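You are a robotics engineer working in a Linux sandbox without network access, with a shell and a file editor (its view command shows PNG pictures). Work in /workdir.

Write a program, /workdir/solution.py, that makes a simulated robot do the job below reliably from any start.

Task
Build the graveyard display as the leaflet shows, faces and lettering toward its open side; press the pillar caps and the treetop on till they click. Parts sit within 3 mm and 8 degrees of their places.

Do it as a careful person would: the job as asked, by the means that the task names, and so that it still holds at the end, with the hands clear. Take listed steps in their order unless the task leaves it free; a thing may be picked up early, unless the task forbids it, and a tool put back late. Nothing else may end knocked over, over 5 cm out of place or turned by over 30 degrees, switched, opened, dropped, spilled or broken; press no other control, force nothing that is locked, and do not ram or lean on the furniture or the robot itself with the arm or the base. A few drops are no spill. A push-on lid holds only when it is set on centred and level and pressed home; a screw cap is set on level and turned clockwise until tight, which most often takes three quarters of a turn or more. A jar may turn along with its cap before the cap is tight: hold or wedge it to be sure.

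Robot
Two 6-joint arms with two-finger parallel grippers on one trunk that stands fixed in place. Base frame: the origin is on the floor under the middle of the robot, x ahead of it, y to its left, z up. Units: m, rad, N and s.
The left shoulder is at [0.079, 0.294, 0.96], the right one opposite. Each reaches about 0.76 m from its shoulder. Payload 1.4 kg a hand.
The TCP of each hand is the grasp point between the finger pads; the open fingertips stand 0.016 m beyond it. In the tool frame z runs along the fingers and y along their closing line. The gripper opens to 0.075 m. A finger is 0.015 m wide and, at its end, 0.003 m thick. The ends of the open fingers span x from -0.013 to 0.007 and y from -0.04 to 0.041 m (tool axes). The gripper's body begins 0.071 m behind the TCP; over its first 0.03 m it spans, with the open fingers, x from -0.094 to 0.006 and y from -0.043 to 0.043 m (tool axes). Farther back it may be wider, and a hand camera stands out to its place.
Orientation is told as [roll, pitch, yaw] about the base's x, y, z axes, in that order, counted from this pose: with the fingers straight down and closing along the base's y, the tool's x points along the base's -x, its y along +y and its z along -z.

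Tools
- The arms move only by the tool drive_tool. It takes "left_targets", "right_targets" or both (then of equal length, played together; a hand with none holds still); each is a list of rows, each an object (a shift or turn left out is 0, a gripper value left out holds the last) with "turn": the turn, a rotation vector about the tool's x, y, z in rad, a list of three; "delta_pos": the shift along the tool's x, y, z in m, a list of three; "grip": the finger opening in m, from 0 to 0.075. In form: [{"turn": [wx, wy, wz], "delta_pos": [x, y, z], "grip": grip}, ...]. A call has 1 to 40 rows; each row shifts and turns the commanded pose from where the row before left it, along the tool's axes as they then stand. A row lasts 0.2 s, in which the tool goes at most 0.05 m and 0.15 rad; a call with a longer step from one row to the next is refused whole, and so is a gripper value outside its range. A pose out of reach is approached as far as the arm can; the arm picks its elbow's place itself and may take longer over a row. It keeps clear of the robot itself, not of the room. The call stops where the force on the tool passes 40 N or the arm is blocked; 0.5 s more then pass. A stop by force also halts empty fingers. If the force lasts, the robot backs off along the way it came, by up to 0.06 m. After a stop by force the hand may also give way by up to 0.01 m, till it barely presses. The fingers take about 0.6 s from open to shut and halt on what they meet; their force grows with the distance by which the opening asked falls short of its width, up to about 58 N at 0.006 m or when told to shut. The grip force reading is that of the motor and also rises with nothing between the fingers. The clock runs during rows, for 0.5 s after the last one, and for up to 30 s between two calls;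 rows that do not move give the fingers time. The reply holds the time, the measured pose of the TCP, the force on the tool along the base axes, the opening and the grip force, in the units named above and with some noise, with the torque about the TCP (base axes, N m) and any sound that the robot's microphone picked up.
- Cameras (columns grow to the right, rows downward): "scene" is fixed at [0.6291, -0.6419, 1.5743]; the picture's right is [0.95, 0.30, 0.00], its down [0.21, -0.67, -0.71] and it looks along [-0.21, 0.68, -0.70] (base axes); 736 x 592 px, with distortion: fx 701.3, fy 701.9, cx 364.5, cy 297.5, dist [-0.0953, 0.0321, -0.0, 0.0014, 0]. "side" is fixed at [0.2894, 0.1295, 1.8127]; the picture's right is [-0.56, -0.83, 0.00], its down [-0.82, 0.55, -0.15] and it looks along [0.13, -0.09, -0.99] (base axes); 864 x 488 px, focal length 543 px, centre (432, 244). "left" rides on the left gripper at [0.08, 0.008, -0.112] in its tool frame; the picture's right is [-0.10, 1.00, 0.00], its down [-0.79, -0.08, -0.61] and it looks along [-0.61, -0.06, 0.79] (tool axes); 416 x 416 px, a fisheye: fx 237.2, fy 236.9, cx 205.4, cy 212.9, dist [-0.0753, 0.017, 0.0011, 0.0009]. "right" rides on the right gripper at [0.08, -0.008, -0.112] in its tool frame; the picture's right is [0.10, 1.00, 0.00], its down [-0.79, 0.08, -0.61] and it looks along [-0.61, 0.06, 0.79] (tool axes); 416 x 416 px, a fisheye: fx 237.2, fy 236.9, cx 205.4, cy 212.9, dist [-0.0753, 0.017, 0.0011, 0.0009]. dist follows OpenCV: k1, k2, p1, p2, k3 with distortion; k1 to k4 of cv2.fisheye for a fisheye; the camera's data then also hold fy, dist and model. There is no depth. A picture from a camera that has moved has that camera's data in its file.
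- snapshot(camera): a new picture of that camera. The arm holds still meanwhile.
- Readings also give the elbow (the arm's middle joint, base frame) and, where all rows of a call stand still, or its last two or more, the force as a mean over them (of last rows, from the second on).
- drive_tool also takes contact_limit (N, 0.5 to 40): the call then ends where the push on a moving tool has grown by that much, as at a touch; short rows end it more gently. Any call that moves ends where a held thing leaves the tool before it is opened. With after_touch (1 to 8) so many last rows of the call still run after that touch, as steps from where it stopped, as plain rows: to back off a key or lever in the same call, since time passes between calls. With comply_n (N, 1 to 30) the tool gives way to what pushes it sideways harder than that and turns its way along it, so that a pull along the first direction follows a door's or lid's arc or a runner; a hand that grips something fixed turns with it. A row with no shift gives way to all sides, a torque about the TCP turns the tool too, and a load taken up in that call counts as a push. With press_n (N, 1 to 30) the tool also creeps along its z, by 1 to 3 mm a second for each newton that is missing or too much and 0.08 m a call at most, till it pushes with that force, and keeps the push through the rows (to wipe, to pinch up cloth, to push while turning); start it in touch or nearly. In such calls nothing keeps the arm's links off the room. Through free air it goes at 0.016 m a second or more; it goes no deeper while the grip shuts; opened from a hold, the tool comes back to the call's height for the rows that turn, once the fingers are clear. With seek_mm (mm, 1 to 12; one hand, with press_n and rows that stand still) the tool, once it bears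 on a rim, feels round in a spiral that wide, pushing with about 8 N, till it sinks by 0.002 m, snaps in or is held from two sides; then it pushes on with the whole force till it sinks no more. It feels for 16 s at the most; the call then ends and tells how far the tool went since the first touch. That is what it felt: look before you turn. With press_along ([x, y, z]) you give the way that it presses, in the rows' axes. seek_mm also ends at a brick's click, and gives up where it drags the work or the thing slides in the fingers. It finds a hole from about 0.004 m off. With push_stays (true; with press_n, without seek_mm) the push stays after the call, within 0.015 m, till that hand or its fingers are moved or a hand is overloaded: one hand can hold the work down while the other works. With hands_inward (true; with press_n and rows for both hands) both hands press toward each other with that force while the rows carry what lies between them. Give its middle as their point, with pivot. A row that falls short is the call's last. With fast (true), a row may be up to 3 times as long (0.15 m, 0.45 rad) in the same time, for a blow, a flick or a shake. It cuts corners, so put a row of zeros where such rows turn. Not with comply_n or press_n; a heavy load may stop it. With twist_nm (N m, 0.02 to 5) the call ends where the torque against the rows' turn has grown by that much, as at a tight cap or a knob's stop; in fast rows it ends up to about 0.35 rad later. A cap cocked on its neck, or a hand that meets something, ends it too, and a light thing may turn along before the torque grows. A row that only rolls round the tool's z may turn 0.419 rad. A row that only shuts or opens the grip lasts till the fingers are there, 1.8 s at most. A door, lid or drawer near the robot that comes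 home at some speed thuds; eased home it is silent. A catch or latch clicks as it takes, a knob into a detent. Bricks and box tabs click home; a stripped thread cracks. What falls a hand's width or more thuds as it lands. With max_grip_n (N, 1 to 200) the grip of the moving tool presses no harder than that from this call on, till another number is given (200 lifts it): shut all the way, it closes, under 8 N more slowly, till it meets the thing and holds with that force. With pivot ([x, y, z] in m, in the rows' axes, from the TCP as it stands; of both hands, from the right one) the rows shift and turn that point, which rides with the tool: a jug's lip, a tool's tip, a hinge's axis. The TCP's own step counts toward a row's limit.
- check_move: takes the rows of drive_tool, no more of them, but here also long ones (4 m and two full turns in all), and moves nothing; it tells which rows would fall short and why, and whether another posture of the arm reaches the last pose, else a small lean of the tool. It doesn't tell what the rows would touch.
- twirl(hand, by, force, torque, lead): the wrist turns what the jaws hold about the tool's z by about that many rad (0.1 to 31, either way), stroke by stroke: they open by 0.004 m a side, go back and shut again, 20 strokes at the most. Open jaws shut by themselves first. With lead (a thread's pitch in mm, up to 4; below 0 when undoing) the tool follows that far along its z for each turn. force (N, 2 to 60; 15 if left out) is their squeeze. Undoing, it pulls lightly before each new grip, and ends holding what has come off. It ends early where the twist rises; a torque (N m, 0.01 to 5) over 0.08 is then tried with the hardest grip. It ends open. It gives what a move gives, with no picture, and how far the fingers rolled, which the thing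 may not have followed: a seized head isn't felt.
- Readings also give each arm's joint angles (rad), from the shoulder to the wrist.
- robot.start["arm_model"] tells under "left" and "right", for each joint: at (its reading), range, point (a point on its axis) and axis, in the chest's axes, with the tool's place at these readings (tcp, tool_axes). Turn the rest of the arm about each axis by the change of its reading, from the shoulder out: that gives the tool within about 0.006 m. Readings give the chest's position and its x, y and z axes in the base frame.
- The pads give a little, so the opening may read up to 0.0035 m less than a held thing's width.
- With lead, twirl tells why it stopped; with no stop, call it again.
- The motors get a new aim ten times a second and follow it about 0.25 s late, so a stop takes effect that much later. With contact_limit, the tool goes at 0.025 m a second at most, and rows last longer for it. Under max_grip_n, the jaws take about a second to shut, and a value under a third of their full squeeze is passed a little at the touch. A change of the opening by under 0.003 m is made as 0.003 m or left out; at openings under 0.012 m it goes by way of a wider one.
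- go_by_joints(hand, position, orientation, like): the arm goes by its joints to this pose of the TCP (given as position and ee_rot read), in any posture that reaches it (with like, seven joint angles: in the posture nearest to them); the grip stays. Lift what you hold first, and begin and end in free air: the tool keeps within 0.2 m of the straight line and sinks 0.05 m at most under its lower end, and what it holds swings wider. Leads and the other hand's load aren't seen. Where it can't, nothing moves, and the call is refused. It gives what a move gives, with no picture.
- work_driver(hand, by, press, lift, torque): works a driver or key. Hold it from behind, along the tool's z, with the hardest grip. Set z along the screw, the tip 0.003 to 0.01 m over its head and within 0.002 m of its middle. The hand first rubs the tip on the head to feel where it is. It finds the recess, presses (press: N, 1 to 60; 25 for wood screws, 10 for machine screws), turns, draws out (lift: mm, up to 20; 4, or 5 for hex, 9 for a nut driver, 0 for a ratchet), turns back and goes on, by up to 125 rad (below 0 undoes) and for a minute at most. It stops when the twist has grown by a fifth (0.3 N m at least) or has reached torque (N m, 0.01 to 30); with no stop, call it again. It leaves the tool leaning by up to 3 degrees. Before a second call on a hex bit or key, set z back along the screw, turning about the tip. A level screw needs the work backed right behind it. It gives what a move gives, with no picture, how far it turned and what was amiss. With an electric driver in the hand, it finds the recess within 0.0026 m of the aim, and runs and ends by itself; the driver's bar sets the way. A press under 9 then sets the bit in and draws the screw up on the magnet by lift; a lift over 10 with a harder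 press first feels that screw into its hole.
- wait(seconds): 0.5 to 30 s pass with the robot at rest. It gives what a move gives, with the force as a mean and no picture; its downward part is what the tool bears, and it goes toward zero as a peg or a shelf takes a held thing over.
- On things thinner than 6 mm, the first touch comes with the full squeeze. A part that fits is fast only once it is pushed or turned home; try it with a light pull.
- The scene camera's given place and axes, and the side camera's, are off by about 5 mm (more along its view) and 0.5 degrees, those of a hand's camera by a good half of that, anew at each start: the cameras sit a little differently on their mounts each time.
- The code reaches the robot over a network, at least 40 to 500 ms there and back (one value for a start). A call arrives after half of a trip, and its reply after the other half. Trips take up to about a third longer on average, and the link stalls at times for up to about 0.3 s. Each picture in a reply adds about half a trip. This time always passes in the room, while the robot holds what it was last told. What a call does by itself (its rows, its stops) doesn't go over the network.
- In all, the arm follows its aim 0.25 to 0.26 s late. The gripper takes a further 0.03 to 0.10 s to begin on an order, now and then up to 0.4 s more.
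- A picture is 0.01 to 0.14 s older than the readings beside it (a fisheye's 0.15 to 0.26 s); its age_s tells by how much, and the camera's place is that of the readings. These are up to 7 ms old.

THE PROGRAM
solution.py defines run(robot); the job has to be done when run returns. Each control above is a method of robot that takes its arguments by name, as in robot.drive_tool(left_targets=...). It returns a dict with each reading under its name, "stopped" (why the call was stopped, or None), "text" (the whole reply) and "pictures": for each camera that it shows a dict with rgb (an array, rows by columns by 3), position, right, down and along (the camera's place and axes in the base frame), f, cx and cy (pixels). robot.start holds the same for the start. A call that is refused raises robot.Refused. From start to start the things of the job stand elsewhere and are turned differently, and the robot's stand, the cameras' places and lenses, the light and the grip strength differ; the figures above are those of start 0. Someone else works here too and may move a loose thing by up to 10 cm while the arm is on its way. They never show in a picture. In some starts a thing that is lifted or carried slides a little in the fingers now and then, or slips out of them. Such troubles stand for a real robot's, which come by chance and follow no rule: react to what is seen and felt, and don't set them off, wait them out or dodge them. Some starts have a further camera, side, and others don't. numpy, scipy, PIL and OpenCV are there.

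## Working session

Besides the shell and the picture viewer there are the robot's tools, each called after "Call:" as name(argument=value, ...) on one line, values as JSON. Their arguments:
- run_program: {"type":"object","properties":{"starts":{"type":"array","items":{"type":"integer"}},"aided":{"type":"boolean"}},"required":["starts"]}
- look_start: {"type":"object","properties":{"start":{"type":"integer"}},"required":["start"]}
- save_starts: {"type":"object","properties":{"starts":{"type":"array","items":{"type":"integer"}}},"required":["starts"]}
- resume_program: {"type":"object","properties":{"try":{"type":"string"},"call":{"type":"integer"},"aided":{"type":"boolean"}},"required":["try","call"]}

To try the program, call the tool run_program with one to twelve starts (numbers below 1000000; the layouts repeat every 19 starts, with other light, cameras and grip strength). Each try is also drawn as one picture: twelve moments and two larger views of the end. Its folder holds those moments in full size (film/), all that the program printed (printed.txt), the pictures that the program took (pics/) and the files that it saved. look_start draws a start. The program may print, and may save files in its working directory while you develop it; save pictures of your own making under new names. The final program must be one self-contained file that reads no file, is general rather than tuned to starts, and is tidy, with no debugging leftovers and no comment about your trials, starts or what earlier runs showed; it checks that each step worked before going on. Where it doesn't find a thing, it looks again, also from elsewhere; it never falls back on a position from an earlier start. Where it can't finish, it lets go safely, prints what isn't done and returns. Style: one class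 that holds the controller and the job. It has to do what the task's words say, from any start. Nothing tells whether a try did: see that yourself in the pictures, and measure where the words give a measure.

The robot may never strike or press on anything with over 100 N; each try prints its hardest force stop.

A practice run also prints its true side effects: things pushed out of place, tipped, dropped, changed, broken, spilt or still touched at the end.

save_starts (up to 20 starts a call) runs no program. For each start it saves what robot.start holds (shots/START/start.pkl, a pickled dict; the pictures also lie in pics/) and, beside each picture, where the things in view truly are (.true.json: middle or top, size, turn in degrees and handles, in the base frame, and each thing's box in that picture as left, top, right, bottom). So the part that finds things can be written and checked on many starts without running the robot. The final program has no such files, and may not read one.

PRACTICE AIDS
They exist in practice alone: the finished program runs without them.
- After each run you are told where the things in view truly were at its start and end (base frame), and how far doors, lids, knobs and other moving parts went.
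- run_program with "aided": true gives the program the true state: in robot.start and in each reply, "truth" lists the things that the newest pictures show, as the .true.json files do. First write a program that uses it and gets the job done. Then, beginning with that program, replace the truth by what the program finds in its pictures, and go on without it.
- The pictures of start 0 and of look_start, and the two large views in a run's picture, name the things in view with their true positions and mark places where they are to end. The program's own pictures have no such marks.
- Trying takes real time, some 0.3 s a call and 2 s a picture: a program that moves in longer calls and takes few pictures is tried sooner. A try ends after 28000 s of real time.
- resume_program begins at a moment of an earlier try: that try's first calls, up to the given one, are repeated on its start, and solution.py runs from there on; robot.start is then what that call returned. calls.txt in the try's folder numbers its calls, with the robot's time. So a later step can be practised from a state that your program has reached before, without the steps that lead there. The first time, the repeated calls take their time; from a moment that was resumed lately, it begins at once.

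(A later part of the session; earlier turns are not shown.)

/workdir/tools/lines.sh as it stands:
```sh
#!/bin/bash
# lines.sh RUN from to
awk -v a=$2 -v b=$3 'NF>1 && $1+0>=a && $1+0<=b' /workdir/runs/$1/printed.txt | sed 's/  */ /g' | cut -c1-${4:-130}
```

```bash
cd /workdir && cat src/i_job.py && cat src/b_things.py
```

```text
    # ------------------------------------------------------------ moving the plinth within reach

    def hardship(self, places):
        """For poses of the plinth: how hard the arms would find it to fill the open seats."""
        roots = np.array([arm.root.place[:2, 3] for arm in self.arms])
        fetching = (np.maximum(np.linalg.norm(roots - self.where(self.rack)[:2, 3], axis=1) - 0.56, 0) / 0.05) ** 2
        total = np.zeros(len(places))
        for seat in SEATS:
            if self.done(seat):
                continue
            if seat.kind.name == "fence":
                strains = [self.strain(arm, (places @ seat.place)[:, None] @ FENCE_HOLDS)[1].min(1) for arm in self.arms]
                total += np.minimum(np.min(strains + (fetching - fetching.min())[:, None], 0), 30)
            else:
                distances = np.linalg.norm((places @ seat.place)[:, None, :2, 3] - roots, axis=-1).min(1)
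                total += (np.maximum(distances - (0.5 if seat.clicks else 0.54), 0) / (0.04 if seat.clicks else 0.06)) ** 2
        return total

    def better_place(self):
        """A shift of the plinth that is worth making and the parts in its way, or None."""
        here, bench = self.where(self.plinth), self.where(self.rack)
        now = self.hardship(here[None])[0]
        if now < (12 if self.drags else 5):
            return None
        grid = np.stack(np.meshgrid(np.arange(-0.03, 0.42, 0.01), np.arange(-0.175, 0.02, 0.01), [0]), -1).reshape(-1, 3)
        shifts = (apply(bench, grid) - here[:3, 3]) * [1, 1, 0]
        places = np.array([shifted(here, shift) for shift in shifts])
        corners = (inverse(bench) @ places) @ np.array([(x * MM, y * MM, 0, 1) for x, y in CORNERS.values()]).T
        costs = self.hardship(places) + 6 * np.linalg.norm(shifts, axis=1) + (np.maximum(-0.225 - corners[:, 1].min(1), 0) / 0.015) ** 4
        shifts, costs = shifts[costs < now], costs[costs < now]
        ways = np.linspace(0, 1, 7)[:, None, None, None] * (shifts @ here[:3, :3])[:, None, :2]
        blockers = []
        for thing in self.things:
            points = thinned(apply(inverse(here) @ self.where(thing), thing.kind.points)[:, :2], 0.012)
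            if thing is self.leaflet:
                points = apply(inverse(here) @ self.where(thing), np.linspace((-0.21, 0, 0), (0.21, 0, 0), 30))[:, :2]
            if thing.lost or thing is self.plinth or thing.parent is self.plinth:
                continue
            room = np.abs(points - ways).max(-1).min(-1) - 0.084
            if thing in self.parts and thing.parent is None:
                blocking = (room.min(0) < np.minimum(0.012, room[0] - 0.002)) | (room[-1] < 0.012)
                blockers.append((thing, blocking))
                costs = costs + 0.7 * blocking
            else:
                costs = costs + np.where(room.min(0) < np.minimum(0.008, room[0] - 0.001), np.inf, 0)
        if not len(costs) or costs.min() > now - 2:
            return None
        best = costs.argmin()
        self.note("drag", shifts[best] * 1e3, now, costs[best], [thing.kind.name for thing, blocking in blockers if blocking[best]])
        return shifts[best], [thing for thing, blocking in blockers if blocking[best]]

    def drag(self, shift):
        """Slide the plinth, holding it by two free pegs or by a part that stands in a square pocket."""
        self.busy, options = self.plinth, []
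        riders = [thing for thing in self.things if thing is self.plinth or thing.parent is self.plinth]
        carriers = {name for seat in SEATS if seat.name in self.seated for name in seat.on}
        for handle in [self.plinth] + [thing for name, thing in self.seated.items() if name not in carriers
                                       and thing.kind.name in ("mound", "headstone", "pillar")]:
            grasps = grasp_table(handle.kind)
            station = self.source_station(handle, grasps)
            station.costs += self.make_station(grasps, shifted(station.place, shift)).costs
            station.checked = np.isinf(station.costs)
            for index, arm in enumerate(self.arms):
                self.check_station(station, grasps, index, np.zeros(len(grasps.costs)), self.obstacles([handle]))
                costs = np.where(station.checked[index], station.costs[index], np.inf)
                for choice in zip(*np.unravel_index(np.argsort(costs, None)[:5], costs.shape)):
                    move = make_move(arm, grasps, *choice)
                    move.thing, move.cost = handle, costs[choice]
                    postures = self.strain(arm, (shifted(station.place, shift) @ move.grasp)[None])[0]
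                    if np.isfinite(move.cost) and self.room_for(arm, postures, move.opening, self.obstacles(riders))[0] > 2 * MM:
                        options.append(move)
        if not options:
            raise RuntimeError("the plinth cannot be brought within reach")
        move = min(options, key=lambda move: move.cost)
        self.note("handle", move.thing.kind.name, move.arm.name, move.cost, move.width * 1e3)
        self.pinch(move.thing, move)
        arm, start = move.arm, self.where(move.arm)
        self.glide(arm, shifted(start, shift), 4 + int(norm(shift) / 0.008), 1, free=False)
        place = self.where(arm) @ inverse(start) @ self.where(self.plinth)
        self.reset(self.plinth, None, pose((*place[:2, 3], TABLE), rot_z(yaw_of(place))), (2, 2, 0, 0, 0, 2))
        self.release(arm, move.opening)
        self.drags += 1
        self.need_plinth(self.snapshot(arm))

    # ------------------------------------------------------------ the job

    def done(self, seat):
        thing = self.seated.get(seat.name)
        if thing and seat.name == "treetop":
            return thing.fast and norm((thing.place[:3, 3] - seat.place[:3, 3])[:2]) < 2.5 * MM
        return bool(thing)

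    def locked(self, seat):
        """Whether a seat's part carries another, or is shut in by a cap."""
        return any(seat.name in other.on or other.clicks and set(other.on) & set(seat.on)
                   for other in SEATS if other.name in self.seated and other is not seat)

    def take_stock(self):
        """Count the parts as seated that sit in their seats."""
        for seat in SEATS:
            thing = self.occupant(seat)
            if (seat.name not in self.seated and thing and self.sits(thing, seat) and all(name in self.seated for name in seat.on)
                    and (thing.fast or seat.kind.name != "cap")):
                self.attach(thing, self.plinth)
                self.seated[seat.name] = thing

    def second_opinion(self, view, thing):
        """The step from where a part on the plinth is taken to be to where one view shows it, or None if it is not there.

        What the view cannot tell is not a number."""
        known = self.covariance.copy()
        self.loosen(thing, SEAT_DOUBT)
        found, self.covariance = self.fit(view, thing), known
        if not found or found.misfit > 0.9 or found.backing < -0.1:
            return None
        camera = self.relate(self.plinth, view.arm.camera)[0]
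        scaled = both(camera[:3, :3]) * (SEAT_DOUBT * UNITS)[:, None]
        left = np.diag(np.linalg.inv(np.eye(6) + scaled @ found.information @ scaled.T))
        self.note("opinion", thing, found, np.where(left < 0.5, difference(camera @ found.place, thing.place) / UNITS, np.nan))
        return np.where(left < 0.5, difference(camera @ found.place, thing.place), np.nan)

    def audit(self):
        """Look at the display from several sides and count out the parts that most views show to be amiss."""
        seats = [seat for seat in SEATS if seat.name in self.seated]
        middles = np.array([apply(self.where(self.seated[seat.name]), seat.kind.shape.middle) for seat in seats])
        opinions = {seat.name: [] for seat in seats}
        for view in islice(self.views_of(middles + Z * 0.012, np.ones((len(seats), len(SIDES))), self.arms, 0.18), 4):
            for seat in seats:
                if not self.plinth.lost and self.in_plain_sight(view, self.seated[seat.name]):
                    opinions[seat.name].append(self.second_opinion(view, self.seated[seat.name]))
        self.doubtful = self.plinth.lost
        for seat in seats[::-1]:
            thing, steps = self.seated[seat.name], [step for step in opinions[seat.name] if step is not None]
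            thing.place = nudged(thing.place, np.nanmedian(steps + [np.zeros(6)], 0))
            self.note("placed", thing, seat, self.sits(thing, seat), len(steps), len(opinions[seat.name]))
            if thing.fast or self.locked(seat):
                continue
            if len(opinions[seat.name]) > 2 * len(steps):
                self.lose(thing)
            elif not self.sits(thing, seat):
                self.loosen(thing, SEAT_DOUBT)
                self.unseat(thing)

    def fill(self, seat):
        """Make the next move toward filling a seat."""
        things = [arm.held for arm in self.arms if arm.held] or [
            thing for thing in self.parts if thing.kind is seat.kind and not thing.lost and thing not in self.seated.values()]
        if not things:
            raise RuntimeError(f"no {seat.kind.name} is to be found")
        if not things[0].faced and things[0].parent not in self.arms:
            self.busy = things[0]
            self.inspect(things[0])
        if things[0].faced:
            spins = FACE_SPINS[::3] if seat.name == "treetop" else FACE_SPINS[:1]
            self.carry(things, self.seat_pose(seat) @ spins, seat)
        else:
            spots = self.free_spots(things[0], self.obstacles(things))
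            self.carry(things, [pose((x, y, TABLE), rot_z(yaw * DEG)) for x, y in spots for yaw in (-110, -90, -70)])

    def step(self):
        """Do the next thing that the job needs. Tells whether there was any."""
        self.busy, self.reserved = None, []
        held = [arm.held for arm in self.arms if arm.held]
        if not self.surveyed:
            self.survey()
            return True
        if self.plinth.lost:
            self.search(self.plinth)
            return True
        self.take_stock()
        seat = next((seat for seat in SEATS if not self.done(seat)), None)
        stage = "whole" if seat is None else seat.kind.name if seat.kind.name in ("pillar", "cap") else None
        lost = [thing for thing in self.parts if thing.lost and thing.searches < (4 if seat and thing.kind is seat.kind else 2)]
        strays = [thing for thing in self.parts if not thing.lost and thing not in self.seated.values() and not held
                  and np.all(np.abs(apply(self.relate(self.plinth, thing)[0], thing.shape.middle)[:2]) < 0.09)]
        patience = len(self.seated) + sum(thing.failures for thing in self.parts)
        better = seat and self.plinth.failures < 3 + patience and self.better_place()
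        if better:
            swept = [apply(shifted(self.where(self.plinth), k * better[0]), self.plinth.shape.solids[0].corners) for k in (0, 1)]
            self.reserved = [make_obstacle(model([solid(np.vstack(swept) / MM, "grass")]), np.eye(4), 0.012)]
        if self.doubtful and self.seated:
            self.audit()
        elif held and (better or seat is None or held[0].kind is not seat.kind or held[0].setbacks > 1 and held[0].setbacks % 3 != 1):
            self.carry(held)
        elif lost and not held:
            self.search(min(lost, key=lambda thing: thing.searches))
        elif stage and stage not in self.audited and not held:
            self.audit()
            if all(self.done(other) for other in SEATS[:SEATS.index(seat) if seat else None]):
                self.audited.add(stage)
        elif seat is None:
            return False
        elif any(thing.kind is not seat.kind for thing in strays):
            self.carry([thing for thing in strays if thing.kind is not seat.kind][:1])
        elif better and better[1]:
            self.carry(better[1])
        elif better:
            self.drag(better[0])
        elif seat.name in self.seated:
            self.press_treetop(seat)
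        else:
            self.fill(seat)
        return True

    def blame(self, thing):
        """Count a failure against a thing. After every second one a loose part is looked for anew."""
        thing.failures += 1
        thing.setbacks += 1
        if thing.failures % 2 == 0 and thing in self.parts and thing.parent not in self.arms and thing not in self.seated.values():
            self.lose(thing)

    def build(self):
        """Work until the display stands, or until too much has gone wrong."""
        troubles, shaken = 0, False
        for _ in range(200):
            self.note("keep", "")
            try:
                if shaken:
                    shaken = False
                    for arm in self.arms:
                        self.retreat(arm)
                if not self.step():
                    break
            except Exception as trouble:
                self.note("trouble", trouble)
                print(f"Setback: {trouble}.")
                troubles, shaken = troubles + 1, True
                if self.busy:
                    self.blame(self.busy)
                if troubles > 30:
                    break
        self.finish()

    def let_go(self, arm):
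        """Lower what the hand holds until it touches, and release it."""
        if arm.held:
            lowest = apply(self.where(arm.held), arm.held.shape.corners)[:, 2].min()
            self.glide(arm, shifted(self.where(arm), Z * (TABLE - lowest)), 12, free=False, contact_limit=8)
            self.release(arm, arm.gap + OPENING)

    def finish(self):
        """Let go, draw both hands clear and say what is not done."""
        for action, arm in product((self.let_go, self.retreat, self.park), self.arms):
            try:
                action(arm)
            except Exception as trouble:
                print(f"Setback with the {arm.name} arm: {trouble}.")
        undone = [seat.name for seat in SEATS if not self.done(seat)]
        print("Not done: " + ", ".join(undone) + "." if undone else "The graveyard display is built.")
PEGS = np.array([(-38, -2), (-36, -42), (6, -46), (42, -6)])


def plinth_shape():
    pockets = [block(i * 68, j * 68, 18.8, 18.8, 4, 18) for i in (-1, 1) for j in (-1, 1)]
    pockets += [block(4, 38, 31, 10.8, 4, 18), block(42, 38, 13, 8.8, 4, 18), block(4, 4, 25.2, 33.2, 4, 18),
                lathe([(8.5, 4), (8.5, 18)], -36, 36)]
    return model([solid(block(0, 0, 168, 168, 0, 16), "grass", [solid(pocket, "bare") for pocket in pockets]),
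                  solid(block(0, -74, 84.3, 13.3, 15, 16.3), "label"), solid(block(0, -74, 77, 5.5, 15, 16.35), "text")]
                 + [solid(lathe([(2.7, 15), (2.7, 25.2), (2, 27)], x, y, 12), "peg") for x, y in PEGS])


def pillar_shape():
    grooves = [solid(block(s * 10.1, 0, 10, 5.2, 11.8, 70), "groove") for s in (-1, 1)]
    grooves += [solid(block(0, s * 10.1, 5.2, 10, 11.8, 70), "groove") for s in (-1, 1)]
    return model([solid(block(0, 0, 18, 18, 0, 10.6), "stone"),
                  solid(block(0, 0, 17.7, 17.7, 9.6, 57.2), "stone", grooves),
                  solid(lathe([(4.3, 56), (4.3, 61.3), (1.9, 64.3)], sides=10), "stone")])


def cap_shape():
    return model([solid(lathe([(11.5, 0), (11.7, 5), (11.3, 7.4), (3, 8.8)], sides=16), "stone",
                        [solid(lathe([(4.2, -3), (4.2, 7)], sides=10), "groove")]),
                  solid(egg((0, 0, 16), (6.65, 6.65, 6.5)), "stone")])


def headstone_shape():
    outline = [(15 * np.cos(a), 39.7 + 14.9 * np.sin(a)) for a in np.linspace(0, np.pi, 9)] + [(15, 0), (-15, 0)]
    return model([solid([(x, y, z) for x, z in outline for y in (-5, 5)], "stone"),
                  solid(block(0, -5, 21, 0.2, 37.3, 44.4), "writing")])


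def cross_shape():
    return model([solid(block(0, 0, 12, 8, 0, 57.5), "stone"), solid(block(0, 0, 28, 8, 37, 46), "stone")])


def trunk_shape():
    return model([solid(lathe([(7.6, 0), (7.6, 13.6), (6, 61.4)], sides=14), "bark"),
                  solid(lathe([(2.8, 60), (2.8, 68.3), (0.8, 71)], sides=10), "bark")])


def treetop_shape():
    boughs = [[(-3.7, 1.2, 13.5), (-9.6, 7.8, 28.4), (-9.8, 10.3, 33.9), (-16.3, 12, 47.2)],
              [(5.9, 4.1, 16.9), (11.4, 6.1, 26.4), (15.5, 6.4, 35.1), (20.3, 10.3, 42.7)],
              [(0.6, -3.9, 15.7), (1.4, -9.7, 23.1), (-1.4, -12.9, 33.5), (0.5, -19.4, 41.5)]]
    twigs = [[(-10.5, 5.4, 25.8), (-17.3, 2.4, 28.9), (-21.9, 1, 35.7)], [(-10, 9, 32.6), (-4.8, 10.2, 38.4), (0.7, 12, 47.8)],
             [(14.8, 5, 31.9), (11.5, 0, 39.9), (11.4, -3.3, 47.8)], [(-1.5, -11.9, 35), (-3.7, -8.6, 39), (-7.1, -5, 48.4)],
             [(0.1, -9.5, 24.7), (8.7, -15.7, 28.7), (12.5, -19, 35.3)]]
    solids = [solid(lathe([(8.2, 0), (8.5, 3.5), (8.4, 12.3), (3.6, 20.6)], sides=14), "bark",
                    [solid(lathe([(3.8, -3), (3.8, 10)], sides=10), "soil")])]
    for lines, radii in ((boughs, (3.2, 2.7, 1.95, 0.95)), (twigs, (1.6, 1.2, 0.55))):
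        solids += [solid(limb(line[i], line[i + 1], radii[i], radii[i + 1], 6), "bark")
                   for line in lines for i in range(len(line) - 1)]
    return model(solids)


def mound_shape():
    moss = np.array(lathe([(1, 20.5), (1, 24), (0.71, 26.5)], sides=12)) * (12, 16.1, 1)
    return model([solid(block(0, 0, 23.8, 32, 0, 21.5), "soil"), solid(moss, "moss")])


def pumpkin_shape(paint, radii, height, top):
    profile = zip(radii, np.array([0, 0.13, 0.36, 0.6, 0.85, 1]) * height)
    return model([solid(lathe(profile, sides=14), paint),
                  solid(lathe([(2.6, height - 2), (1.6, top)], sides=6), "stalk")])


def ghost_shape():
    sheet = solid(lathe([(11.8, 0), (9.7, 27), (8.8, 33), (6.5, 37), (3.5, 39)], sides=16), "white")
    eyes = [solid(egg((s * 3.85, -8.3, 28.9), (1.7, 1.2, 2.2), 6), "ink") for s in (-1, 1)]
    return model([sheet, solid(egg((0, -9.5, 21.9), (1.8, 1.2, 2.5), 6), "ink")] + eyes)


def doll_shape():
    solids = [solid(lathe([(11, 0), (11.5, 3), (10.4, 11), (7.3, 20.5)], sides=14), "dress"),
              solid(egg((0, -0.2, 32.1), (10.5, 10.5, 10.5)), "white"),
              solid(egg((0, 0, 0), (13.3, 12.8, 9.1)) @ rot_x(-0.75).T + (0, 4.5, 35.9), "hair"),
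              solid(lathe([(10.5, 21), (9.5, 24)], sides=10), "white"),
              solid(egg((0, -10.6, 32.9), (1.5, 1, 1.3), 6), "hair")]
    for s in (-1, 1):
        solids += [solid(limb((s * 9.6, -1.4, 17.7), (s * 10.5, -7.4, 9.4), 2.3, 2.3, 6), "white"),
                   solid(limb((s * 5.8, -6, 4.2), (s * 7.9, -16, 3.9), 3.1, 3.1, 6), "white"),
                   solid(egg((s * 8, -17, 4.6), (3.1, 2.6, 4.6), 6), "ink"),
                   solid(egg((s * 3.9, -9, 35.3), (1.3, 1, 1.3), 6), "ink")]
    return model(solids)


def fence_shape():
    solids = [solid(block(s * 59.7, 0, 5.6, 3.6, 0, 44), "iron") for s in (-1, 1)]
    solids += [solid(block(0, 0, 123, 4, low, high), "iron") for low, high in ((4, 8), (30, 33.3))]
    for x in np.arange(-5, 6) * 9.83:
        solids += [solid(block(x, 0, 1.9, 1.9, 4, 39.2), "iron"),
                   solid(block(x, 0, 3.9, 1.9, 39, 39.2) + [(x, 0, 44)], "iron")]
    return model(solids)


def rack_shape():
    slots = [solid(block(0, k * 38.2, 128, 5.6, 4, 30), "bare") for k in (-1, 0, 1)]
    return model([solid(block(0, 0, 142.6, 107.4, 0, 14.6), "wood", slots)])


def stand_shape():
    slots = [block(-51.9, 0, 31.4, 11, 4, 30), block(7.5, 0, 14, 9, 4, 30), lathe([(8.7, 4), (8.7, 30)], 61.8, 0, 14)]
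    return model([solid(block(0, 0, 156, 40, 0, 13), "wood", [solid(slot, "bare") for slot in slots])])


def leaflet_shape(x=0.0, y=0.0):
    """A leaning card on its easel, from the middle of its foot."""
    card = [(x + i * 210, y + j + 99 * k, 280 * k) for i in (-1, 1) for j in (0, 3) for k in (0, 1)]
    return model([solid(card, "paper"), solid(block(x, y + 68, 420, 130, 0, 3) + card[1::2], "other")])


def bench_shape():
    """The table, the wall and the other kit, from the middle of the fence rack."""
    return model([solid(block(500, -2, 1250, 500, -30, 0), "table"), solid(block(500, 455, 2400, 400, -100, 900), "other"),
                  solid(block(533.5, -102.5, 47, 195, 0, 14), "wood"), solid(block(533, -125, 22, 130, 14, 32), "other"),
                  solid(lathe([(4, 14), (4, 95)], 533, -18, 6), "wood"), solid(egg((533, -18, 106), (19, 19, 23), 8), "other"),
                  solid(block(840, -95, 520, 270, 0, 35), "other"), solid(block(840, -40, 400, 110, 0, 90), "other")]
                 + leaflet_shape(740, 110).solids)


def hand_shape(side, gap):
    """The two fingers and their slides, in the tool's frame."""
    def section(z, outer, far, inner):
        return [(x, y, z) for x in (6.3, far) for y in (inner, outer)]

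    def slab(x0, x1, y0, y1, z0, z1):
        return [(x, y, z) for x in (x0, x1) for y in (y0, y1) for z in (z0, z1)]

    def finger(points, s):
        return solid([(x, side * s * (gap / MM / 2 + y), z) for x, y, z in points], "hand")

    solids = []
    knuckle = section(-4.3, 5.3, -20.9, 0.6)
    for s, upper in ((1, section(-51.3, 24, -59.5, 3.2) + section(-70.7, 24.5, -75.5, 4.2)),
                     (-1, section(-55.1, 25.8, -62.6, 3.4) + section(-62.7, 25.3, -68.9, 3.8))):
        solids += [finger(section(15.5, 2.75, -4.8, 0.4) + section(9.3, 4.5, -10.9, 0.5) + knuckle, s),
                   finger(knuckle + upper, s)]
    return model(solids + [finger(slab(7, -12, -34.6, 5, -64.5, -70.7), 1), finger(slab(7, -12, -34.6, -6, -70.7, -78), 1),
                           finger(slab(-80, 0, 4, 24.5, -70.7, -66.7), 1)])


PALM = model([solid(block(-40, 0, 96, 92, -99, -73), "hand"), solid(lathe([(33, -95), (33, -170)], -44, 0, 12), "hand")])


BEAM = model([solid(block(60, 0, 270, 900, 815, 900), "hand"), solid(lathe([(45, 900), (45, 1900)], 10, 0, 8), "hand")])
BENCH = bench_shape()
FURNITURE = model(bench_shape().solids[1:])
OPEN_TABLE = model([solid(block(700, 0, 1000, 2000, 710, 740), "table")])
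TABLE = 0.74
ROUND = 24
X, Y, Z = np.eye(3)


def make_kind(name, shape, turns, pinches=(), rests=(), rights=0, bulk=None, rough=0.2, vivid=1.0, face=(), tips=()):
    """turns: in how many yaws it looks the same. pinches: middle, yaw of the closing line (None for any) and width.

    rests: what points up when it lies on the table. rights: from what lean, in degrees, it falls upright.
    rough: by how many mm the model is off. vivid: how well its paints stand out from the table.
    face: marks that tell its front, as dark spots, plain spots beside them, their normal and their contrast.
    tips: pinches at its very top, for the pads' lower edges when the arm is stretched out level."""
    rests = [np.array(up) / norm(up) for up in (Z, *rests)]
    return Record(name=name, shape=shape, turns=turns, pinches=pinches, rights=rights, bulk=bulk or shape, grasps=None,
                  rough=rough * MM, vivid=vivid, face=face, tips=tips, rests=rests, usual=rests[name == "treetop"],
                  points=skin(bulk or shape, 0.006),
                  dots=dotted(shape, 240 if shape.radius < 0.06 else 900))


def upright_pinches(heights, yaw, width):
    return [((0, 0, z), yaw, width) for z in heights]


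KINDS = {kind.name: kind for kind in [
    make_kind("plinth", plinth_shape(), 1, [((*(a + b) / 2, 24), np.arctan2(*(b - a)[::-1]) / DEG, norm(b - a) + 5.4)
                                            for a, b in zip(PEGS, PEGS[1:])], rough=0.08),
    make_kind("rack", rack_shape(), 2), make_kind("stand", stand_shape(), 1), make_kind("leaflet", leaflet_shape(), 1),
    make_kind("yellow pumpkin", pumpkin_shape("yellow", (7.5, 9.8, 11.3, 11.2, 9.2, 5), 18.3, 23.6), ROUND,
              upright_pinches([8], None, 23), [X, (1, 0, -1)], 20, rough=0.4),
    make_kind("orange pumpkin", pumpkin_shape("orange", (8, 12.3, 14.7, 14.6, 12, 5), 23.5, 28.8), ROUND,
              upright_pinches([11], None, 30), [X, (1, 0, -1)], 20, rough=0.4),
    make_kind("mound", mound_shape(), 2, upright_pinches([10, 19.5], 0, 24) + upright_pinches([10, 19.5], 90, 32),
              [X, Y, -Z], 20, rough=0.3),
    make_kind("cross", cross_shape(), 2, upright_pinches([26, 41, 51], 90, 8) + upright_pinches([26, 53], 0, 12)
              + [((0, y, 41.5), 0, 28) for y in (0, -3, 3)], [Y], tips=[((0, 0, 53.5), 0, 12), ((0, 0, 53.5), 90, 8)]),
    make_kind("headstone", headstone_shape(), 1, upright_pinches([28, 42], 90, 10) + upright_pinches([22], 0, 30)
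              + [((0, y, 34), 0, 30) for y in (0, -3, 3)],
              [X, -X, Y, -Y], face=[([(x, -5, z) for x in np.arange(-9, 10, 1.5) for z in (38.5, 41, 43.5)],
                                     [(x, -5, z) for x in np.arange(-8, 9, 2) for z in (21, 24, 47.5)], -Y, 0.16)]),
    make_kind("doll", doll_shape(), 1, upright_pinches([15.5], None, 22), [X, -X, -Y, (0, 1, 0.2)],
              bulk=model([solid(lathe([(11.5, 0), (11.5, 20), (10, 38), (5, 45)], sides=16), "dress"),
                          solid(block(0, -10, 21, 16, 0, 7), "white")]), rough=0.5, vivid=0.5),
    make_kind("ghost", ghost_shape(), 1, upright_pinches([12, 20], None, 22), [X, -X, Y, -Y], rough=0.4,
              face=[([(x, y, z)], [(0.9 * x, 0.9 * y, z + 4.5), (x, y, z - 4.5), (x - 3.8, y + 1, z), (x + 3.8, y + 1, z)],
                     np.array([x, y, 2]) / norm([x, y, 2]), 0.6)
                    for x, y, z in ((-3.85, -8.9, 28.9), (3.85, -8.9, 28.9), (0, -10.3, 21.9))]),
    make_kind("trunk", trunk_shape(), ROUND, upright_pinches([26, 40, 54], None, 14), [X],
              tips=[((0, 0, 57.5), None, 12.3), ((0, 0, 64.5), None, 5.6)]),
    make_kind("pillar", pillar_shape(), 4, upright_pinches([24, 37, 49], 0, 18), [X],
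              tips=[((0, 0, 53.5), 0, 18), ((0, 0, 53.5), 45, 25)]),
    make_kind("fence", fence_shape(), 2, [((x, 0, 39), 90, 4) for x in (0, -30, 30)], [Y],
              bulk=model([solid(block(0, 0, 125, 4, 0, 44), "iron")]), rough=0.12),
    make_kind("cap", cap_shape(), ROUND, upright_pinches([7], None, 23.4), [X, (0.9, 0, -0.42)], 30),
    make_kind("treetop", treetop_shape(), 1, upright_pinches([6], None, 17),
              [(-0.06, -0.99, 0.1), (0.89, 0.44, 0.1), (-0.8, 0.6, 0.1)], rough=0.4)]}


def make_seat(name, kind, x, y, z, depth, yaw=0, on=(), base="plinth"):
    """A place for a part on a base: how deep the part goes in, and the seats whose parts carry it."""
    return Record(name=name, kind=KINDS[kind], place=pose(np.array([x, y, z]) * MM, rot_z(yaw * DEG)),
                  depth=depth * MM, on=on, base=base, clicks=kind in ("cap", "treetop"))


CORNERS = {"back left": (-68, 68), "back right": (68, 68), "front left": (-68, -68), "front right": (68, -68)}
SEATS = [make_seat(kind, kind, x, y, z, 12 if z == 4 else 11) for kind, x, y, z in (
    ("yellow pumpkin", -36, -42, 16), ("orange pumpkin", 42, -6, 16), ("mound", 4, 4, 4), ("cross", 42, 38, 4),
    ("headstone", 4, 38, 4), ("doll", 6, -46, 16), ("ghost", -38, -2, 16), ("trunk", -36, 36, 4))]
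SEATS += [make_seat(corner + " pillar", "pillar", x, y, 4, 12) for corner, (x, y) in CORNERS.items()]
SEATS += [make_seat("back fence", "fence", 0, 68, 16, 45.5, 0, ("back left pillar", "back right pillar")),
          make_seat("left fence", "fence", -68, 0, 16, 45.5, 90, ("front left pillar", "back left pillar")),
          make_seat("right fence", "fence", 68, 0, 16, 45.5, 90, ("front right pillar", "back right pillar"))]
SEATS += [make_seat(corner + " cap", "cap", x, y, 61.5, 7.2, 0, (corner + " pillar",)) for corner, (x, y) in CORNERS.items()]
SEATS += [make_seat("treetop", "treetop", -36, 36, 65.4, 9.6, 0, ("trunk",))]

SLOTS = [make_seat(f"slot {k + 2}", "fence", 0, k * 38.2, 4, 10.6, base="rack") for k in (-1, 0, 1)]
SLOTS += [make_seat(kind + " slot", kind, x, 0, 4, 9, base="stand") for kind, x in (("headstone", -51.9), ("cross", 7.5), ("trunk", 61.8))]

SEAT_DOUBT = np.array([1, 1, 1.5, 2.5, 2.5, 4])
RACK_PLAY = np.array([1.5, 0.5, 0, 2, 0, 0.2])
STAND_ON_BENCH = pose((0.3885, 0.003, 0))
LANDMARKS = dotted(model([solid(block(215, -85, 680, 330, -1, 0), "table"), BENCH.solids[2]] + KINDS["rack"].shape.solids
                         + moved(KINDS["stand"].shape.solids, STAND_ON_BENCH)), 2400)
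LEAFLET_FOOT = dotted(model([solid([(i * 210, j + 35 * k, 99 * k) for i in (-1, 1) for j in (0, 1) for k in (0, 1)], "paper")]), 1500)
```

```bash
cd /workdir && sed -n 278,336p src/e_core.py; sed -n 220,266p src/g_plan.py; cat src/d_arms.py
```

```text
        tool = inverse(arm_root(arm.side)) @ given_pose(picture) @ inverse(CAMERA_MOUNTS[arm.side])
        arm.angles, arm.bias = solve_arm(arm.side, tool)[0], arm.position - tool[:3, 3]
        view = self.blank_view(arm, self.where(arm.camera), arm.gap + 1.2 * MM * bool(arm.held))
        view.image = picture["rgb"].astype(np.float32)
        if arm.table is None:
            arm.table = table_tone(view.image, view.usable)
        view.table, view.traits = arm.table, traits_of(view.image, arm.table)
        view.bare = likeness(view.traits, 0).astype(np.float32)
        return view

    @staticmethod
    def blank_view(arm, camera, gap):
        lens, tool = arm.lens, inverse(arm.camera.place)
        palm = draw(lens, [Record(shape=PALM, place=tool)], (0, 0, lens.width, lens.height), False)[1][0]
        return Record(arm=arm, lens=lens, pose=camera, hand=Record(shape=hand_shape(arm.side, gap), place=tool, prior=None),
                      usable=lens.usable & (cv2.dilate((palm > 0).astype(np.uint8), np.ones((15, 15))) == 0))

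    def scene(self, view, without=()):
        """The hand and all known bodies, in the camera's frame."""
        bodies = [(thing.shape, self.where(thing)) for thing in self.things if not thing.lost and thing not in without]
        bodies += [(BEAM, np.eye(4))] + ([(OPEN_TABLE, np.eye(4))] if self.rack.lost else [(BENCH, self.where(self.rack))])
        return [view.hand] + [Record(shape=shape, place=inverse(view.pose) @ place) for shape, place in bodies]

    def study_hand(self, view):
        """Find how the camera sits on the hand from the fingers in its picture."""
        arm, place = view.arm, view.hand.place
        hand = Record(shape=view.hand.shape, place=place, prior=(place, np.diag(np.array([0.004] * 3 + [0.005] * 3) ** -2)),
                      roughness=lambda _: np.diag(np.array([0.5 * MM] * 3 + [0.003] * 3) ** 2))
        match(view, [hand], (40, 150, 390, 370), [5, 5, 4, 3, 2, 2, 1, 1, 0, 0, 0])
        self.fuse([sighting(arm.camera, arm, **vars(hand.evidence))])
        view.hand.place = inverse(arm.camera.place)

    def fit(self, view, thing):
        """Fit one thing's model to a view, starting from what the filter expects."""
        arm, lens = view.arm, view.lens
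        expected, spread = self.foresee(arm.camera, thing)
        values, vectors = np.linalg.eigh(spread)
        steps, place = (vectors * np.sqrt(values)).T, expected
        doubt = max(np.abs(to_pixels(lens, apply(nudged(place, step), thing.shape.frame))
                           - to_pixels(lens, apply(place, thing.shape.frame))).mean() for step in steps)
        if doubt > 3.5:
            steps = steps @ (both(view.pose[:3, :3]) @ lever(place[:3, :3] @ thing.shape.middle)).T
            place = inverse(view.pose) @ climb([view], thing.kind.dots, (view.pose @ place)[None], steps, self.chance, 90)[0]
            doubt = 2 + 0.05 * doubt
        box = pixel_box(lens, apply(place, thing.shape.frame), 8 + 4 * doubt)
        if box is None:
            return None
        own, scenery = list(thing.shape.solids), []
        for other in self.things:
            if other.parent is thing and not other.lost:
                own += moved(other.shape.solids, other.place)
            elif other is not thing and not other.lost:
                seen = inverse(view.pose) @ self.where(other)
                if pixel_box(lens, apply(seen, other.shape.frame), 0, box):
                    scenery += moved(other.shape.solids, seen)
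        body = Record(shape=model(own), place=place, prior=(expected, np.linalg.inv(2 * spread)),
                      roughness=lambda place: model_spread(thing, place))
        bodies = [body, view.hand] + ([Record(shape=model(scenery), place=np.eye(4), prior=None)] if scenery else [])
        copy = match(view, bodies, box, [level for level in (6, 4, 4, 3, 2, 2, 1.5) if level < 2.5 * doubt] + [1, 0.5, 0, 0])
        for x, y in self.free_spots(thing, obstacles):
            tools[:, :3, 3] = np.c_[x - middles[:, 0], y - middles[:, 1], TABLE - lowest]
            postures, strain = self.strain(arm, approaches(tools, STAND_OFF))
            costs = strain.max(0) + 200 * (middles[:, 2] - lowest) + 2 * tools[:, 2, 2]
            for k in np.argsort(costs)[:30]:
                if np.isfinite(costs[k]) and self.room_for(arm, postures[:, k], gaps[0], obstacles).min() > 2 * MM:
                    moves.append(Record(arm=arm, thing=thing, cost=costs[k], seat=None, tool=tools[k].copy(), width=arm.gap,
                                        held=inverse(thing.place)))
        return min(moves, key=lambda move: move.cost, default=None)

    def cheapest(self, grasps, source, stops, ends, obstacles):
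        for _ in range(60):
            layers = [(ends, np.zeros(len(ends)))]
            onward = [np.min([end.best for end in ends], 0)]
            for _ in range(3 if stops else 0):
                layers.append((stops, np.array([((stop.settles or stop).best + onward[-1]).min() + 2 for stop in stops])))
                onward.append(np.min([stop.best + value for stop, value in zip(*layers[-1])], 0))
            totals = [(source.best + cost).min() for cost in onward]
            if not np.isfinite(min(totals)):
                return None
            station, moves, sure = source, [], True
            for level in range(int(np.argmin(totals)), -1, -1):
                index, family = np.unravel_index((station.best + onward[level]).argmin(), station.best.shape)
                stations, values = layers[level]
                target = stations[np.argmin([other.best[index, family] for other in stations] + values)]
                taking, putting = (s.costs[index, family].argmin() for s in (station, target))
                move = make_move(self.arms[index], grasps, family, taking)
                move.cost, move.lift, move.seat = min(totals), station.rise, target.seat
                move.tool = target.place @ grasps.tools[family, putting]
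                moves.append(move)
                for one, variant, beyond in ((station, taking, onward[level]), (target, putting, station.best)):
                    if not one.checked[index, family, variant]:
                        sure = False
                        self.check_station(one, grasps, index, beyond[index], obstacles)
                station = target.settles or target
            if sure:
                return moves[0]
        return None

    def waypoints(self, arm, ends):
        """Random postures to pass through between two others, with the hand drawn back, up and in."""
        share, lift, fold = self.chance.random((3, 130, 1))
        nodes = ends[0] + np.clip(2 * share - 0.5, 0, 1) * (ends[1] - ends[0])
        tools = arm_frames(arm.side, nodes[:60])[:, 6]
        inward = -tools[:, :3, 3] * [1, 1, 0] / np.linalg.norm(tools[:, :2, 3], axis=1, keepdims=True)
        back, rise, drawn = self.chance.random((3, 60, 1)) ** 2
        tools[:, :3, 3] += 0.14 * rise * Z + 0.16 * drawn * inward - 0.06 * back * tools[:, :3, 2]
# ---------------------------------------------------------------- the arms

JOINT_LOW = np.array([-2.583, -1.536, 0.035, -1.536, 0.035, -2.059])
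JOINT_HIGH = np.array([3.019, 2.059, 3.054, 1.536, 3.107, 2.059])
JOINT_READINGS = [0, 1, 3, 4, 5, 6]
JOINT_LAG = np.array([4.3, 18.0, 9.0, 10.5, 8.8, 7.6]) * 1e-3
JOINT_PLAY = np.array([2.7, 1.5, 1.5, 1.5, 1.5, 1.5]) * 1e-3
AIM_NOISE = np.diag(np.repeat([0.5 * MM, 0.0025], 3) ** 2)
UPPER_ARM, FOREARM, ELBOW_BEND = 0.264, np.hypot(0.245, 0.06), np.arctan2(0.06, 0.245)
WRIST_TO_TOOL = np.array([0.044, 0, 0.1664])
LINKS = np.array([pose(offset) for offset in ((0, 0, 0), (0.02, 0, 0), (0, 0, UPPER_ARM), (-0.06, 0, 0.245),
                                              (0, 0, 0.074), (0, 0, 0), WRIST_TO_TOOL)])
JOINT_AXES = np.array([2, 1, 1, 1, 0, 2])
JOINT_STIFFNESS = np.array([80.0, 80.0, 75.0, 10.0, 10.0, 10.0])
LINK_MASSES = [(1, (0, 0, 0.13), 1.2), (2, (-0.05, 0, 0.12), 0.9), (3, (0, 0, 0.06), 0.4), (4, (0, 0, 0.03), 0.35),
               (5, (0.005, 0, 0.07), 0.7)]
CAMERA_MOUNTS = {1: pose((0.08, 0.008, -0.1116), turn((-0.4950, -0.5468, 1.6012))),
                 -1: pose((0.08, -0.008, -0.1116), turn((-0.5330, -0.4824, 1.4158)))}
DOWNWARD = np.diag([-1.0, 1.0, -1.0])

# What lies between a joint's reading and its true angle, in mrad, as mean and spread: wander with the
# posture, offset, sag per N m, play against the last motion, and play taken up by the wrist's weight.
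FLAW_MEANS = np.r_[np.zeros(12), 0.74, 0, 5, 6, -2.7, -0.8, -0.1, -0.4, -1.2, -0.8, 2.2, 0.9, 0.7] * 1e-3
FLAW_SPREADS = np.r_[0.6, 0.6, 0.7, 1.5, 1.5, 1.5, 7, 9, 9, 40, 25, 40, 0.3, 0.7, 1.4, 6, 0.9, 0.5, 0.4, 0.6, 0.8, 0.8,
                     1, 0.7, 0.7] * 1e-3

# How far a joint trails its command, in mrad: friction at no load and per N m, and sag per N m of the three pitch joints.
FRICTION = np.array([(4.3, 4.5, 3.5, 10.3, 8.3, 7.6), (0, 1.32, 1.1, 0.5, 4, 0)]) * 1e-3
LAG_MEANS = np.r_[np.ones(6), -0.3e-3, -0.55e-3, -2e-3]
LAG_SPREADS = np.r_[np.full(6, 0.13), 0.2e-3, 0.4e-3, 3e-3]


def arm_root(side):
    return pose((0.06, 0.3 * side, 0.96))


def arm_frames(side, q):
    """The frames of the six joints and of the tool, from the arm's root, for one or many sets of angles."""
    angles = (np.asarray(q) - [0, 0, 0, 0, np.pi / 2, 0]) * [-side, 1, 1, 1, -side, -side]
    frames = np.broadcast_to(LINKS, angles.shape[:-1] + LINKS.shape).copy()
    joints, i, j = np.arange(6), (JOINT_AXES + 1) % 3, (JOINT_AXES + 2) % 3
    frames[..., joints, i, i] = frames[..., joints, j, j] = np.cos(angles)
    frames[..., joints, j, i], frames[..., joints, i, j] = np.sin(angles), -np.sin(angles)
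    for k in range(1, 7):
        frames[..., k, :, :] = frames[..., k - 1, :, :] @ frames[..., k, :, :]
    return frames


def joint_axes(side, frames):
    return np.array([-side * UP, frames[1, :3, 1], frames[2, :3, 1], frames[3, :3, 1], -side * frames[4, :3, 0],
                     -side * frames[5, :3, 2]])


def arm_jacobian(side, frames):
    axes = joint_axes(side, frames)
    return np.vstack([np.cross(axes, frames[6, :3, 3] - frames[:6, :3, 3]).T, axes.T])


def solve_arm(side, tools):
    """Joint angles for tool poses given from the arm's root, and how much the stretched arm has to spare."""
    turns = tools[..., :3, :3]
    wrist = tools[..., :3, 3] - turns @ WRIST_TO_TOOL
    bearing = np.arctan2(wrist[..., 1], wrist[..., 0])
    c, s = np.cos(bearing)[..., None], np.sin(bearing)[..., None]
    ahead, across = c * turns[..., 0, :] + s * turns[..., 1, :], c * turns[..., 1, :] - s * turns[..., 0, :]
    swing = np.arcsin(np.clip(-across[..., 2], -1, 1))
    pitch = np.arctan2(ahead[..., 2], turns[..., 2, 2]) % (2 * np.pi)
    roll = np.arctan2(across[..., 0], across[..., 1])
    x = np.hypot(wrist[..., 0], wrist[..., 1]) - 0.02 - 0.074 * np.sin(pitch)
    y = wrist[..., 2] - 0.074 * np.cos(pitch)
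    span = np.hypot(x, y)
    bend = np.arccos(np.clip((span ** 2 - UPPER_ARM ** 2 - FOREARM ** 2) / (2 * UPPER_ARM * FOREARM), -1, 1))
    shoulder = np.arctan2(x, y) - np.arctan2(FOREARM * np.sin(bend), UPPER_ARM + FOREARM * np.cos(bend))
    q = np.stack([-side * bearing, shoulder, bend + ELBOW_BEND, pitch - shoulder - bend - ELBOW_BEND,
                  np.pi / 2 - side * swing, -side * roll], -1)
    return q, UPPER_ARM + FOREARM - span


def joint_loads(side, q):
    frames = arm_frames(side, q)
    moments = np.zeros((6, 3))
    for link, centre, mass in LINK_MASSES:
        moments[:link + 1] += 9.81 * mass * (apply(frames[link], centre) - frames[:link + 1, :3, 3])
    axes = joint_axes(side, frames)
    return moments[:, 0] * axes[:, 1] - moments[:, 1] * axes[:, 0]


def flaw_table(side, q, way):
    """The matrix that turns an arm's flaws into errors of its joint angles."""
    load = joint_loads(side, q)
    return np.hstack([np.eye(6), np.eye(6), np.diag(load)[:, 1:5], np.diag(way), np.diag(np.tanh(load / 0.03))[:, 3:]])


def lag_table(side, q, way):
    """The matrix that turns an arm's lags into the lead that each joint's command needs."""
    load = joint_loads(side, q)
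    return np.hstack([np.diag(way * (FRICTION[0] + FRICTION[1] * np.abs(load))), np.diag(load)[:, 1:4]])


def hand_turn(bearing, tilt):
    """A hand that points down, then is tilted so that its fingers reach out toward the bearing."""
    return rot_z(bearing) @ rot_y(-tilt) @ DOWNWARD


def lever(offset):
    """The matrix that carries a nudge about one point over to a point this far from it."""
    out = np.eye(6)
    out[:3, 3:] = -skew(offset)
    return out


def both(rotation):
    return np.kron(np.eye(2), rotation)
```

```bash
cd /workdir && ls runs | tail -25; tools/lines.sh 054_start207 370 440 170
```

```text
end5
end6
end7
end8
end9
fixed
fixed0
fixed1
fixed10
fixed11
fixed12
fixed13
fixed14
fixed15
fixed16
fixed17
fixed18
fixed2
fixed3
fixed4
fixed5
fixed6
fixed7
fixed8
fixed9
370 landed [1.1 0.1 0.7 -0.1 -0.2 -0.1] [-2.5 0.0 0.2]
371 grip 3.4 of 4.0, 20.7 N
372 pull 2.50 3.40 20.70 [-0.9 0.1 3.0 -0.0 0.4 0.1]
373 pull 3.20 3.40 20.00 [-0.5 0.0 5.1 -0.0 0.3 0.1]
374 pull 3.90 3.40 20.10 [-0.5 0.3 5.8 -0.0 0.3 0.2]
375 pull 4.60 3.40 19.80 [2.8 0.2 12.5 0.0 -0.6 0.1]
376 pull 5.30 3.40 20.50 [12.2 0.6 24.9 0.2 -2.9 -0.0]
379 fence q0.57 s1.5 b1.00 held [6.5 -0.0 49.6]
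381 fence q0.42 s3.6 b1.00 held [3.3 -0.5 51.4]
381 plinth q0.31 s3.8 b0.51 
381 pillar q0.24 s1.0 b0.33 
381 pillar q0.37 s1.7 b0.37 
383 hover [-1.2 0.0 7.9] aside [0.0 0.0] F -0.23
384 fence q0.41 s1.7 b1.00 held [4.6 -0.4 51.8]
384 plinth q0.33 s2.7 b0.50 
384 pillar q0.25 s1.6 b0.35 
384 pillar q0.42 s0.4 b0.36 
386 hover [-0.1 0.5 0.6] aside [0.0 0.0] F 0.0
387 try [-0.7 0.5 -3.9] aside [0.0 0.0] F 3.6
393 fence q0.43 s3.8 b1.00 held [5.2 -0.4 52.1]
393 down [5.6 -0.9 14.3] aside [0.0 0.0] F 7.6
396 hover [0.6 -0.6 -0.3] aside [0.2 0.0] F -0.3
397 try [1.0 -0.6 -6.7] aside [0.2 0.0] F 0.7
401 fence q0.35 s3.7 b1.00 held [6.2 -0.3 52.3]
401 down [0.8 -0.4 17.7] aside [0.2 0.0] F 8.32
404 hover [1.3 -0.1 1.1] aside [0.2 0.2] F -0.2
405 try [0.0 -0.0 -7.3] aside [0.2 0.2] F -0.4
409 fence q0.39 s3.3 b1.00 held [7.1 -0.3 52.1]
409 down [-0.1 -0.0 17.7] aside [0.2 0.2] F 8.88
412 hover [0.6 0.6 0.4] aside [0.5 0.0] F -0.2
413 try [-0.2 0.0 -7.3] aside [0.5 0.0] F 0.1
417 fence q0.41 s2.8 b1.00 held [8.0 -0.3 51.8]
417 down [2.0 0.1 17.9] aside [0.5 0.0] F 9.62
420 hover [1.2 -0.2 0.1] aside [0.8 0.0] F 0.1
421 try [0.7 0.1 -6.2] aside [0.8 0.0] F 1.1
425 fence q0.43 s2.1 b1.00 held [8.7 -0.2 51.3]
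425 down [2.2 -0.2 17.6] aside [0.8 0.0] F 8.5
429 hover [2.0 0.6 6.9] aside [0.8 0.2] F -0.57
430 fence q0.46 s4.5 b1.00 held [9.3 -0.3 51.0]
430 plinth q0.38 s2.3 b0.45 
430 pillar q0.22 s1.8 b0.38 
430 pillar q0.41 s1.9 b0.44 
432 hover [0.8 -0.5 -0.9] aside [0.8 0.0] F -0.5
433 try [1.2 0.5 -7.5] aside [0.8 0.0] F 0.7
437 fence q0.41 s1.5 b1.00 held [9.9 -0.1 51.2]
437 down [1.6 -0.6 18.0] aside [0.8 0.0] F 10.08
440 hover [-0.6 -0.5 0.1] aside [0.5 0.0] F -0.4
```

```bash
cd /workdir && cat tools/off.py; cat tmp/t211.py; tools/lines.sh 054_start207 362 370 200; python tmp/t211.py 054_start207 378 402 | cut -c1-170
```

```text
# offline: exec(open('tools/off.py').read()); s=load('034_start1')
import os,glob,sys
os.environ['OPENBLAS_NUM_THREADS']='1'
exec(compile(''.join(open(f).read() for f in sorted(glob.glob('/workdir/src/[a-y]_*.py'))+['/workdir/tools/dev.py']),'/workdir/tmp/all.py','exec'))
open('/workdir/tmp/all.py','w').write(''.join(open(f).read() for f in sorted(glob.glob('/workdir/src/[a-y]_*.py'))+['/workdir/tools/dev.py']))
class NoRobot:
    start={}
    class Refused(Exception): pass
def load(run,n=None):
    fs=sorted(glob.glob(f'/workdir/runs/{run}/state_*.pkl')); f=fs[-1] if n is None else [x for x in fs if int(x[-8:-4])<=n][-1]
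    print(f); return restored(Dev,NoRobot(),f)
import json
class Replay:
    """Gives the recorded pictures of a run by call number."""
    start={}
    class Refused(Exception): pass
    def __init__(s,run):
        d='/workdir/runs/'+run; snaps=[int(l.split()[0]) for l in open(d+'/calls.txt') if 'snapshot' in l]
        fs=[f for f in sorted(glob.glob(d+'/pics/*.png'),key=lambda f:int(f.split('/')[-1].split('_')[0]) if f.split('/')[-1][0].isdigit() else 0) if '/000_' not in f and '_end' not in f]
        s.files=dict(zip(snaps[-len(fs):],fs)); s.at=0
    def snapshot(s,camera):
        f=s.files[s.at]; p=json.load(open(f[:-4]+'.json')); p['rgb']=cv2.imread(f)[...,::-1]; s.last=p
        if 'centre' in p: p['cx'],p['cy']=p['centre']
        return {'pictures':{camera:p}}
def shot(s,R,arm,n):
    s.robot.r=R; R.at=n; s.robot.n=n-1; return s.snapshot(arm)
def shot2(s,R,n):
    R.at=n; name='left' if 'left' in R.files[n] else 'right'; arm=s.arms[name=='right']; p=R.snapshot(name)['pictures'][name]
    arm.position=(inverse(arm_root(arm.side)) @ given_pose(p) @ inverse(CAMERA_MOUNTS[arm.side]))[:3,3]; arm.gap=.075; arm.way=np.zeros(6); s.wander(arm,.3); return shot(s,R,arm,n)
def true_of(st,word):
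    T=json.load(open(glob.glob(f'/workdir/shots/{st}/pics/*scene.true.json')[0])); T=T['things'] if isinstance(T,dict) else T
    return [t for t in T if word in t['name']]
exec(open('/workdir/tools/off.py').read())
import sys
run=sys.argv[1]; a,b=int(sys.argv[2]),int(sys.argv[3])
f=open(f'/workdir/runs/{run}/moves.pkl','rb')
while True:
    try: m=pickle.load(f)
    except EOFError: break
    if a<=m['n']<=b:
        t0=arm_root(m['side'])@arm_frames(m['side'],m['a0'])[6]; t1=arm_root(m['side'])@arm_frames(m['side'],m['a1'])[6]
        print(m['n'],f1(t0[:3,3]*1e3),'->',f1(t1[:3,3]*1e3),m['a0'],m['a1'],m['force'])
363 fence q0.44 s2.3 b1.00 held [4.5 0.3 48.5]
363 down [0.0 0.5 1.3] aside [0.0 0.0] F 4.01
366 plinth q0.26 s1.0 b0.55 
366 fence q0.44 s2.8 b0.52 
366 PLACED back fence [-0.7 0.3 -0.1 -3.8 -0.3 -0.3] True
366 PLAN t716 cpu58 left fence [586.9 314.2] left cost 1.7 to left fence tilts 13 10 w4 z39 lean True
368 fence q0.44 s0.7 b0.66 
370 landed [1.1 0.1 0.7 -0.1 -0.2 -0.1] [-2.5 0.0 0.2]
378 [604.6 308.6 824.2] -> [592.7 308.4 845.1] [ 0.02  1.    0.97  0.94  1.42 -1.49] [ 0.02  0.98  0.91  1.06  1.42 -1.49] [ 1.88  0.06 -0.63]
380 [592.7 308.3 845.3] -> [445.8 185.3 879.4] [ 0.02  0.98  0.92  1.06  1.41 -1.5 ] [0.27 0.58 1.47 0.96 1.63 0.37] [-0.36  0.15  0.11]
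382 [445.7 185.3 879.6] -> [445.7 184.5 875.0] [0.27 0.57 1.47 0.96 1.63 0.37] [0.27 0.57 1.49 0.93 1.62 0.34] [1.1 0.1 0.1]
383 [445.7 184.5 875.0] -> [443.1 183.3 864.2] [0.27 0.57 1.49 0.93 1.62 0.34] [0.29 0.55 1.58 0.84 1.65 0.38] [ 1.38 -0.31 -0.23]
385 [443.1 183.4 864.2] -> [446.4 185.1 866.9] [0.29 0.54 1.58 0.84 1.65 0.38] [0.27 0.57 1.53 0.88 1.62 0.34] [-1.9  0.7 -0.3]
386 [446.4 185.1 866.9] -> [444.0 182.6 857.6] [0.27 0.57 1.53 0.88 1.62 0.34] [0.29 0.54 1.61 0.79 1.65 0.39] [ 1.8 -0.4  0. ]
387 [444.0 182.6 857.6] -> [443.2 183.1 852.3] [0.29 0.54 1.61 0.79 1.65 0.39] [0.29 0.55 1.62 0.77 1.65 0.39] [0.5 0.1 3.6]
388 [443.2 183.1 852.3] -> [445.9 181.8 845.7] [0.29 0.55 1.62 0.77 1.65 0.39] [0.29 0.56 1.64 0.74 1.65 0.39] [0.53 0.61 3.38]
389 [445.9 181.8 845.7] -> [448.5 182.3 838.9] [0.29 0.56 1.64 0.74 1.65 0.39] [0.29 0.57 1.65 0.7  1.66 0.39] [0.56 0.63 3.24]
390 [448.5 182.3 838.9] -> [448.4 181.0 832.6] [0.29 0.57 1.65 0.7  1.66 0.39] [0.29 0.58 1.66 0.68 1.65 0.39] [-0.1   0.51  3.48]
391 [448.4 181.0 832.6] -> [449.1 181.6 827.0] [0.29 0.58 1.66 0.68 1.65 0.39] [0.29 0.58 1.67 0.66 1.66 0.39] [0.72 0.49 3.23]
392 [449.1 181.6 827.0] -> [449.0 180.9 825.9] [0.29 0.58 1.67 0.66 1.66 0.39] [0.29 0.59 1.68 0.66 1.66 0.39] [-1.03  1.62  7.6 ]
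394 [448.8 181.0 825.7] -> [444.5 183.2 860.9] [0.29 0.58 1.68 0.65 1.65 0.39] [0.29 0.53 1.61 0.79 1.66 0.39] [-0.6  0.2 -0.8]
395 [444.5 183.2 860.9] -> [446.9 184.9 867.8] [0.29 0.53 1.61 0.79 1.66 0.39] [0.27 0.54 1.57 0.84 1.63 0.35] [-1.4 -0.6 -1.4]
396 [446.9 184.9 867.8] -> [444.1 181.4 857.4] [0.27 0.54 1.57 0.84 1.63 0.35] [0.29 0.52 1.65 0.75 1.66 0.39] [ 0.9 -0.2 -0.3]
397 [444.1 181.4 857.4] -> [444.7 183.5 850.3] [0.29 0.52 1.65 0.75 1.66 0.39] [0.29 0.52 1.67 0.72 1.66 0.38] [0.2 0.4 0.7]
398 [444.7 183.5 850.3] -> [443.8 183.4 837.6] [0.29 0.52 1.67 0.72 1.66 0.38] [0.29 0.54 1.69 0.68 1.66 0.39] [ 0.17 -0.32  0.84]
399 [443.8 183.4 837.6] -> [444.5 182.8 831.0] [0.29 0.54 1.69 0.68 1.66 0.39] [0.29 0.55 1.71 0.65 1.66 0.39] [0.05 0.46 3.27]
400 [444.5 182.8 831.0] -> [444.8 183.8 829.0] [0.29 0.55 1.71 0.65 1.66 0.39] [0.29 0.55 1.71 0.64 1.66 0.39] [-0.34 -0.26  8.32]
402 [445.1 183.7 829.2] -> [445.0 182.9 861.4] [0.29 0.55 1.72 0.63 1.66 0.39] [0.29 0.51 1.64 0.76 1.66 0.39] [ 0.7 -0.6 -1. ]
```

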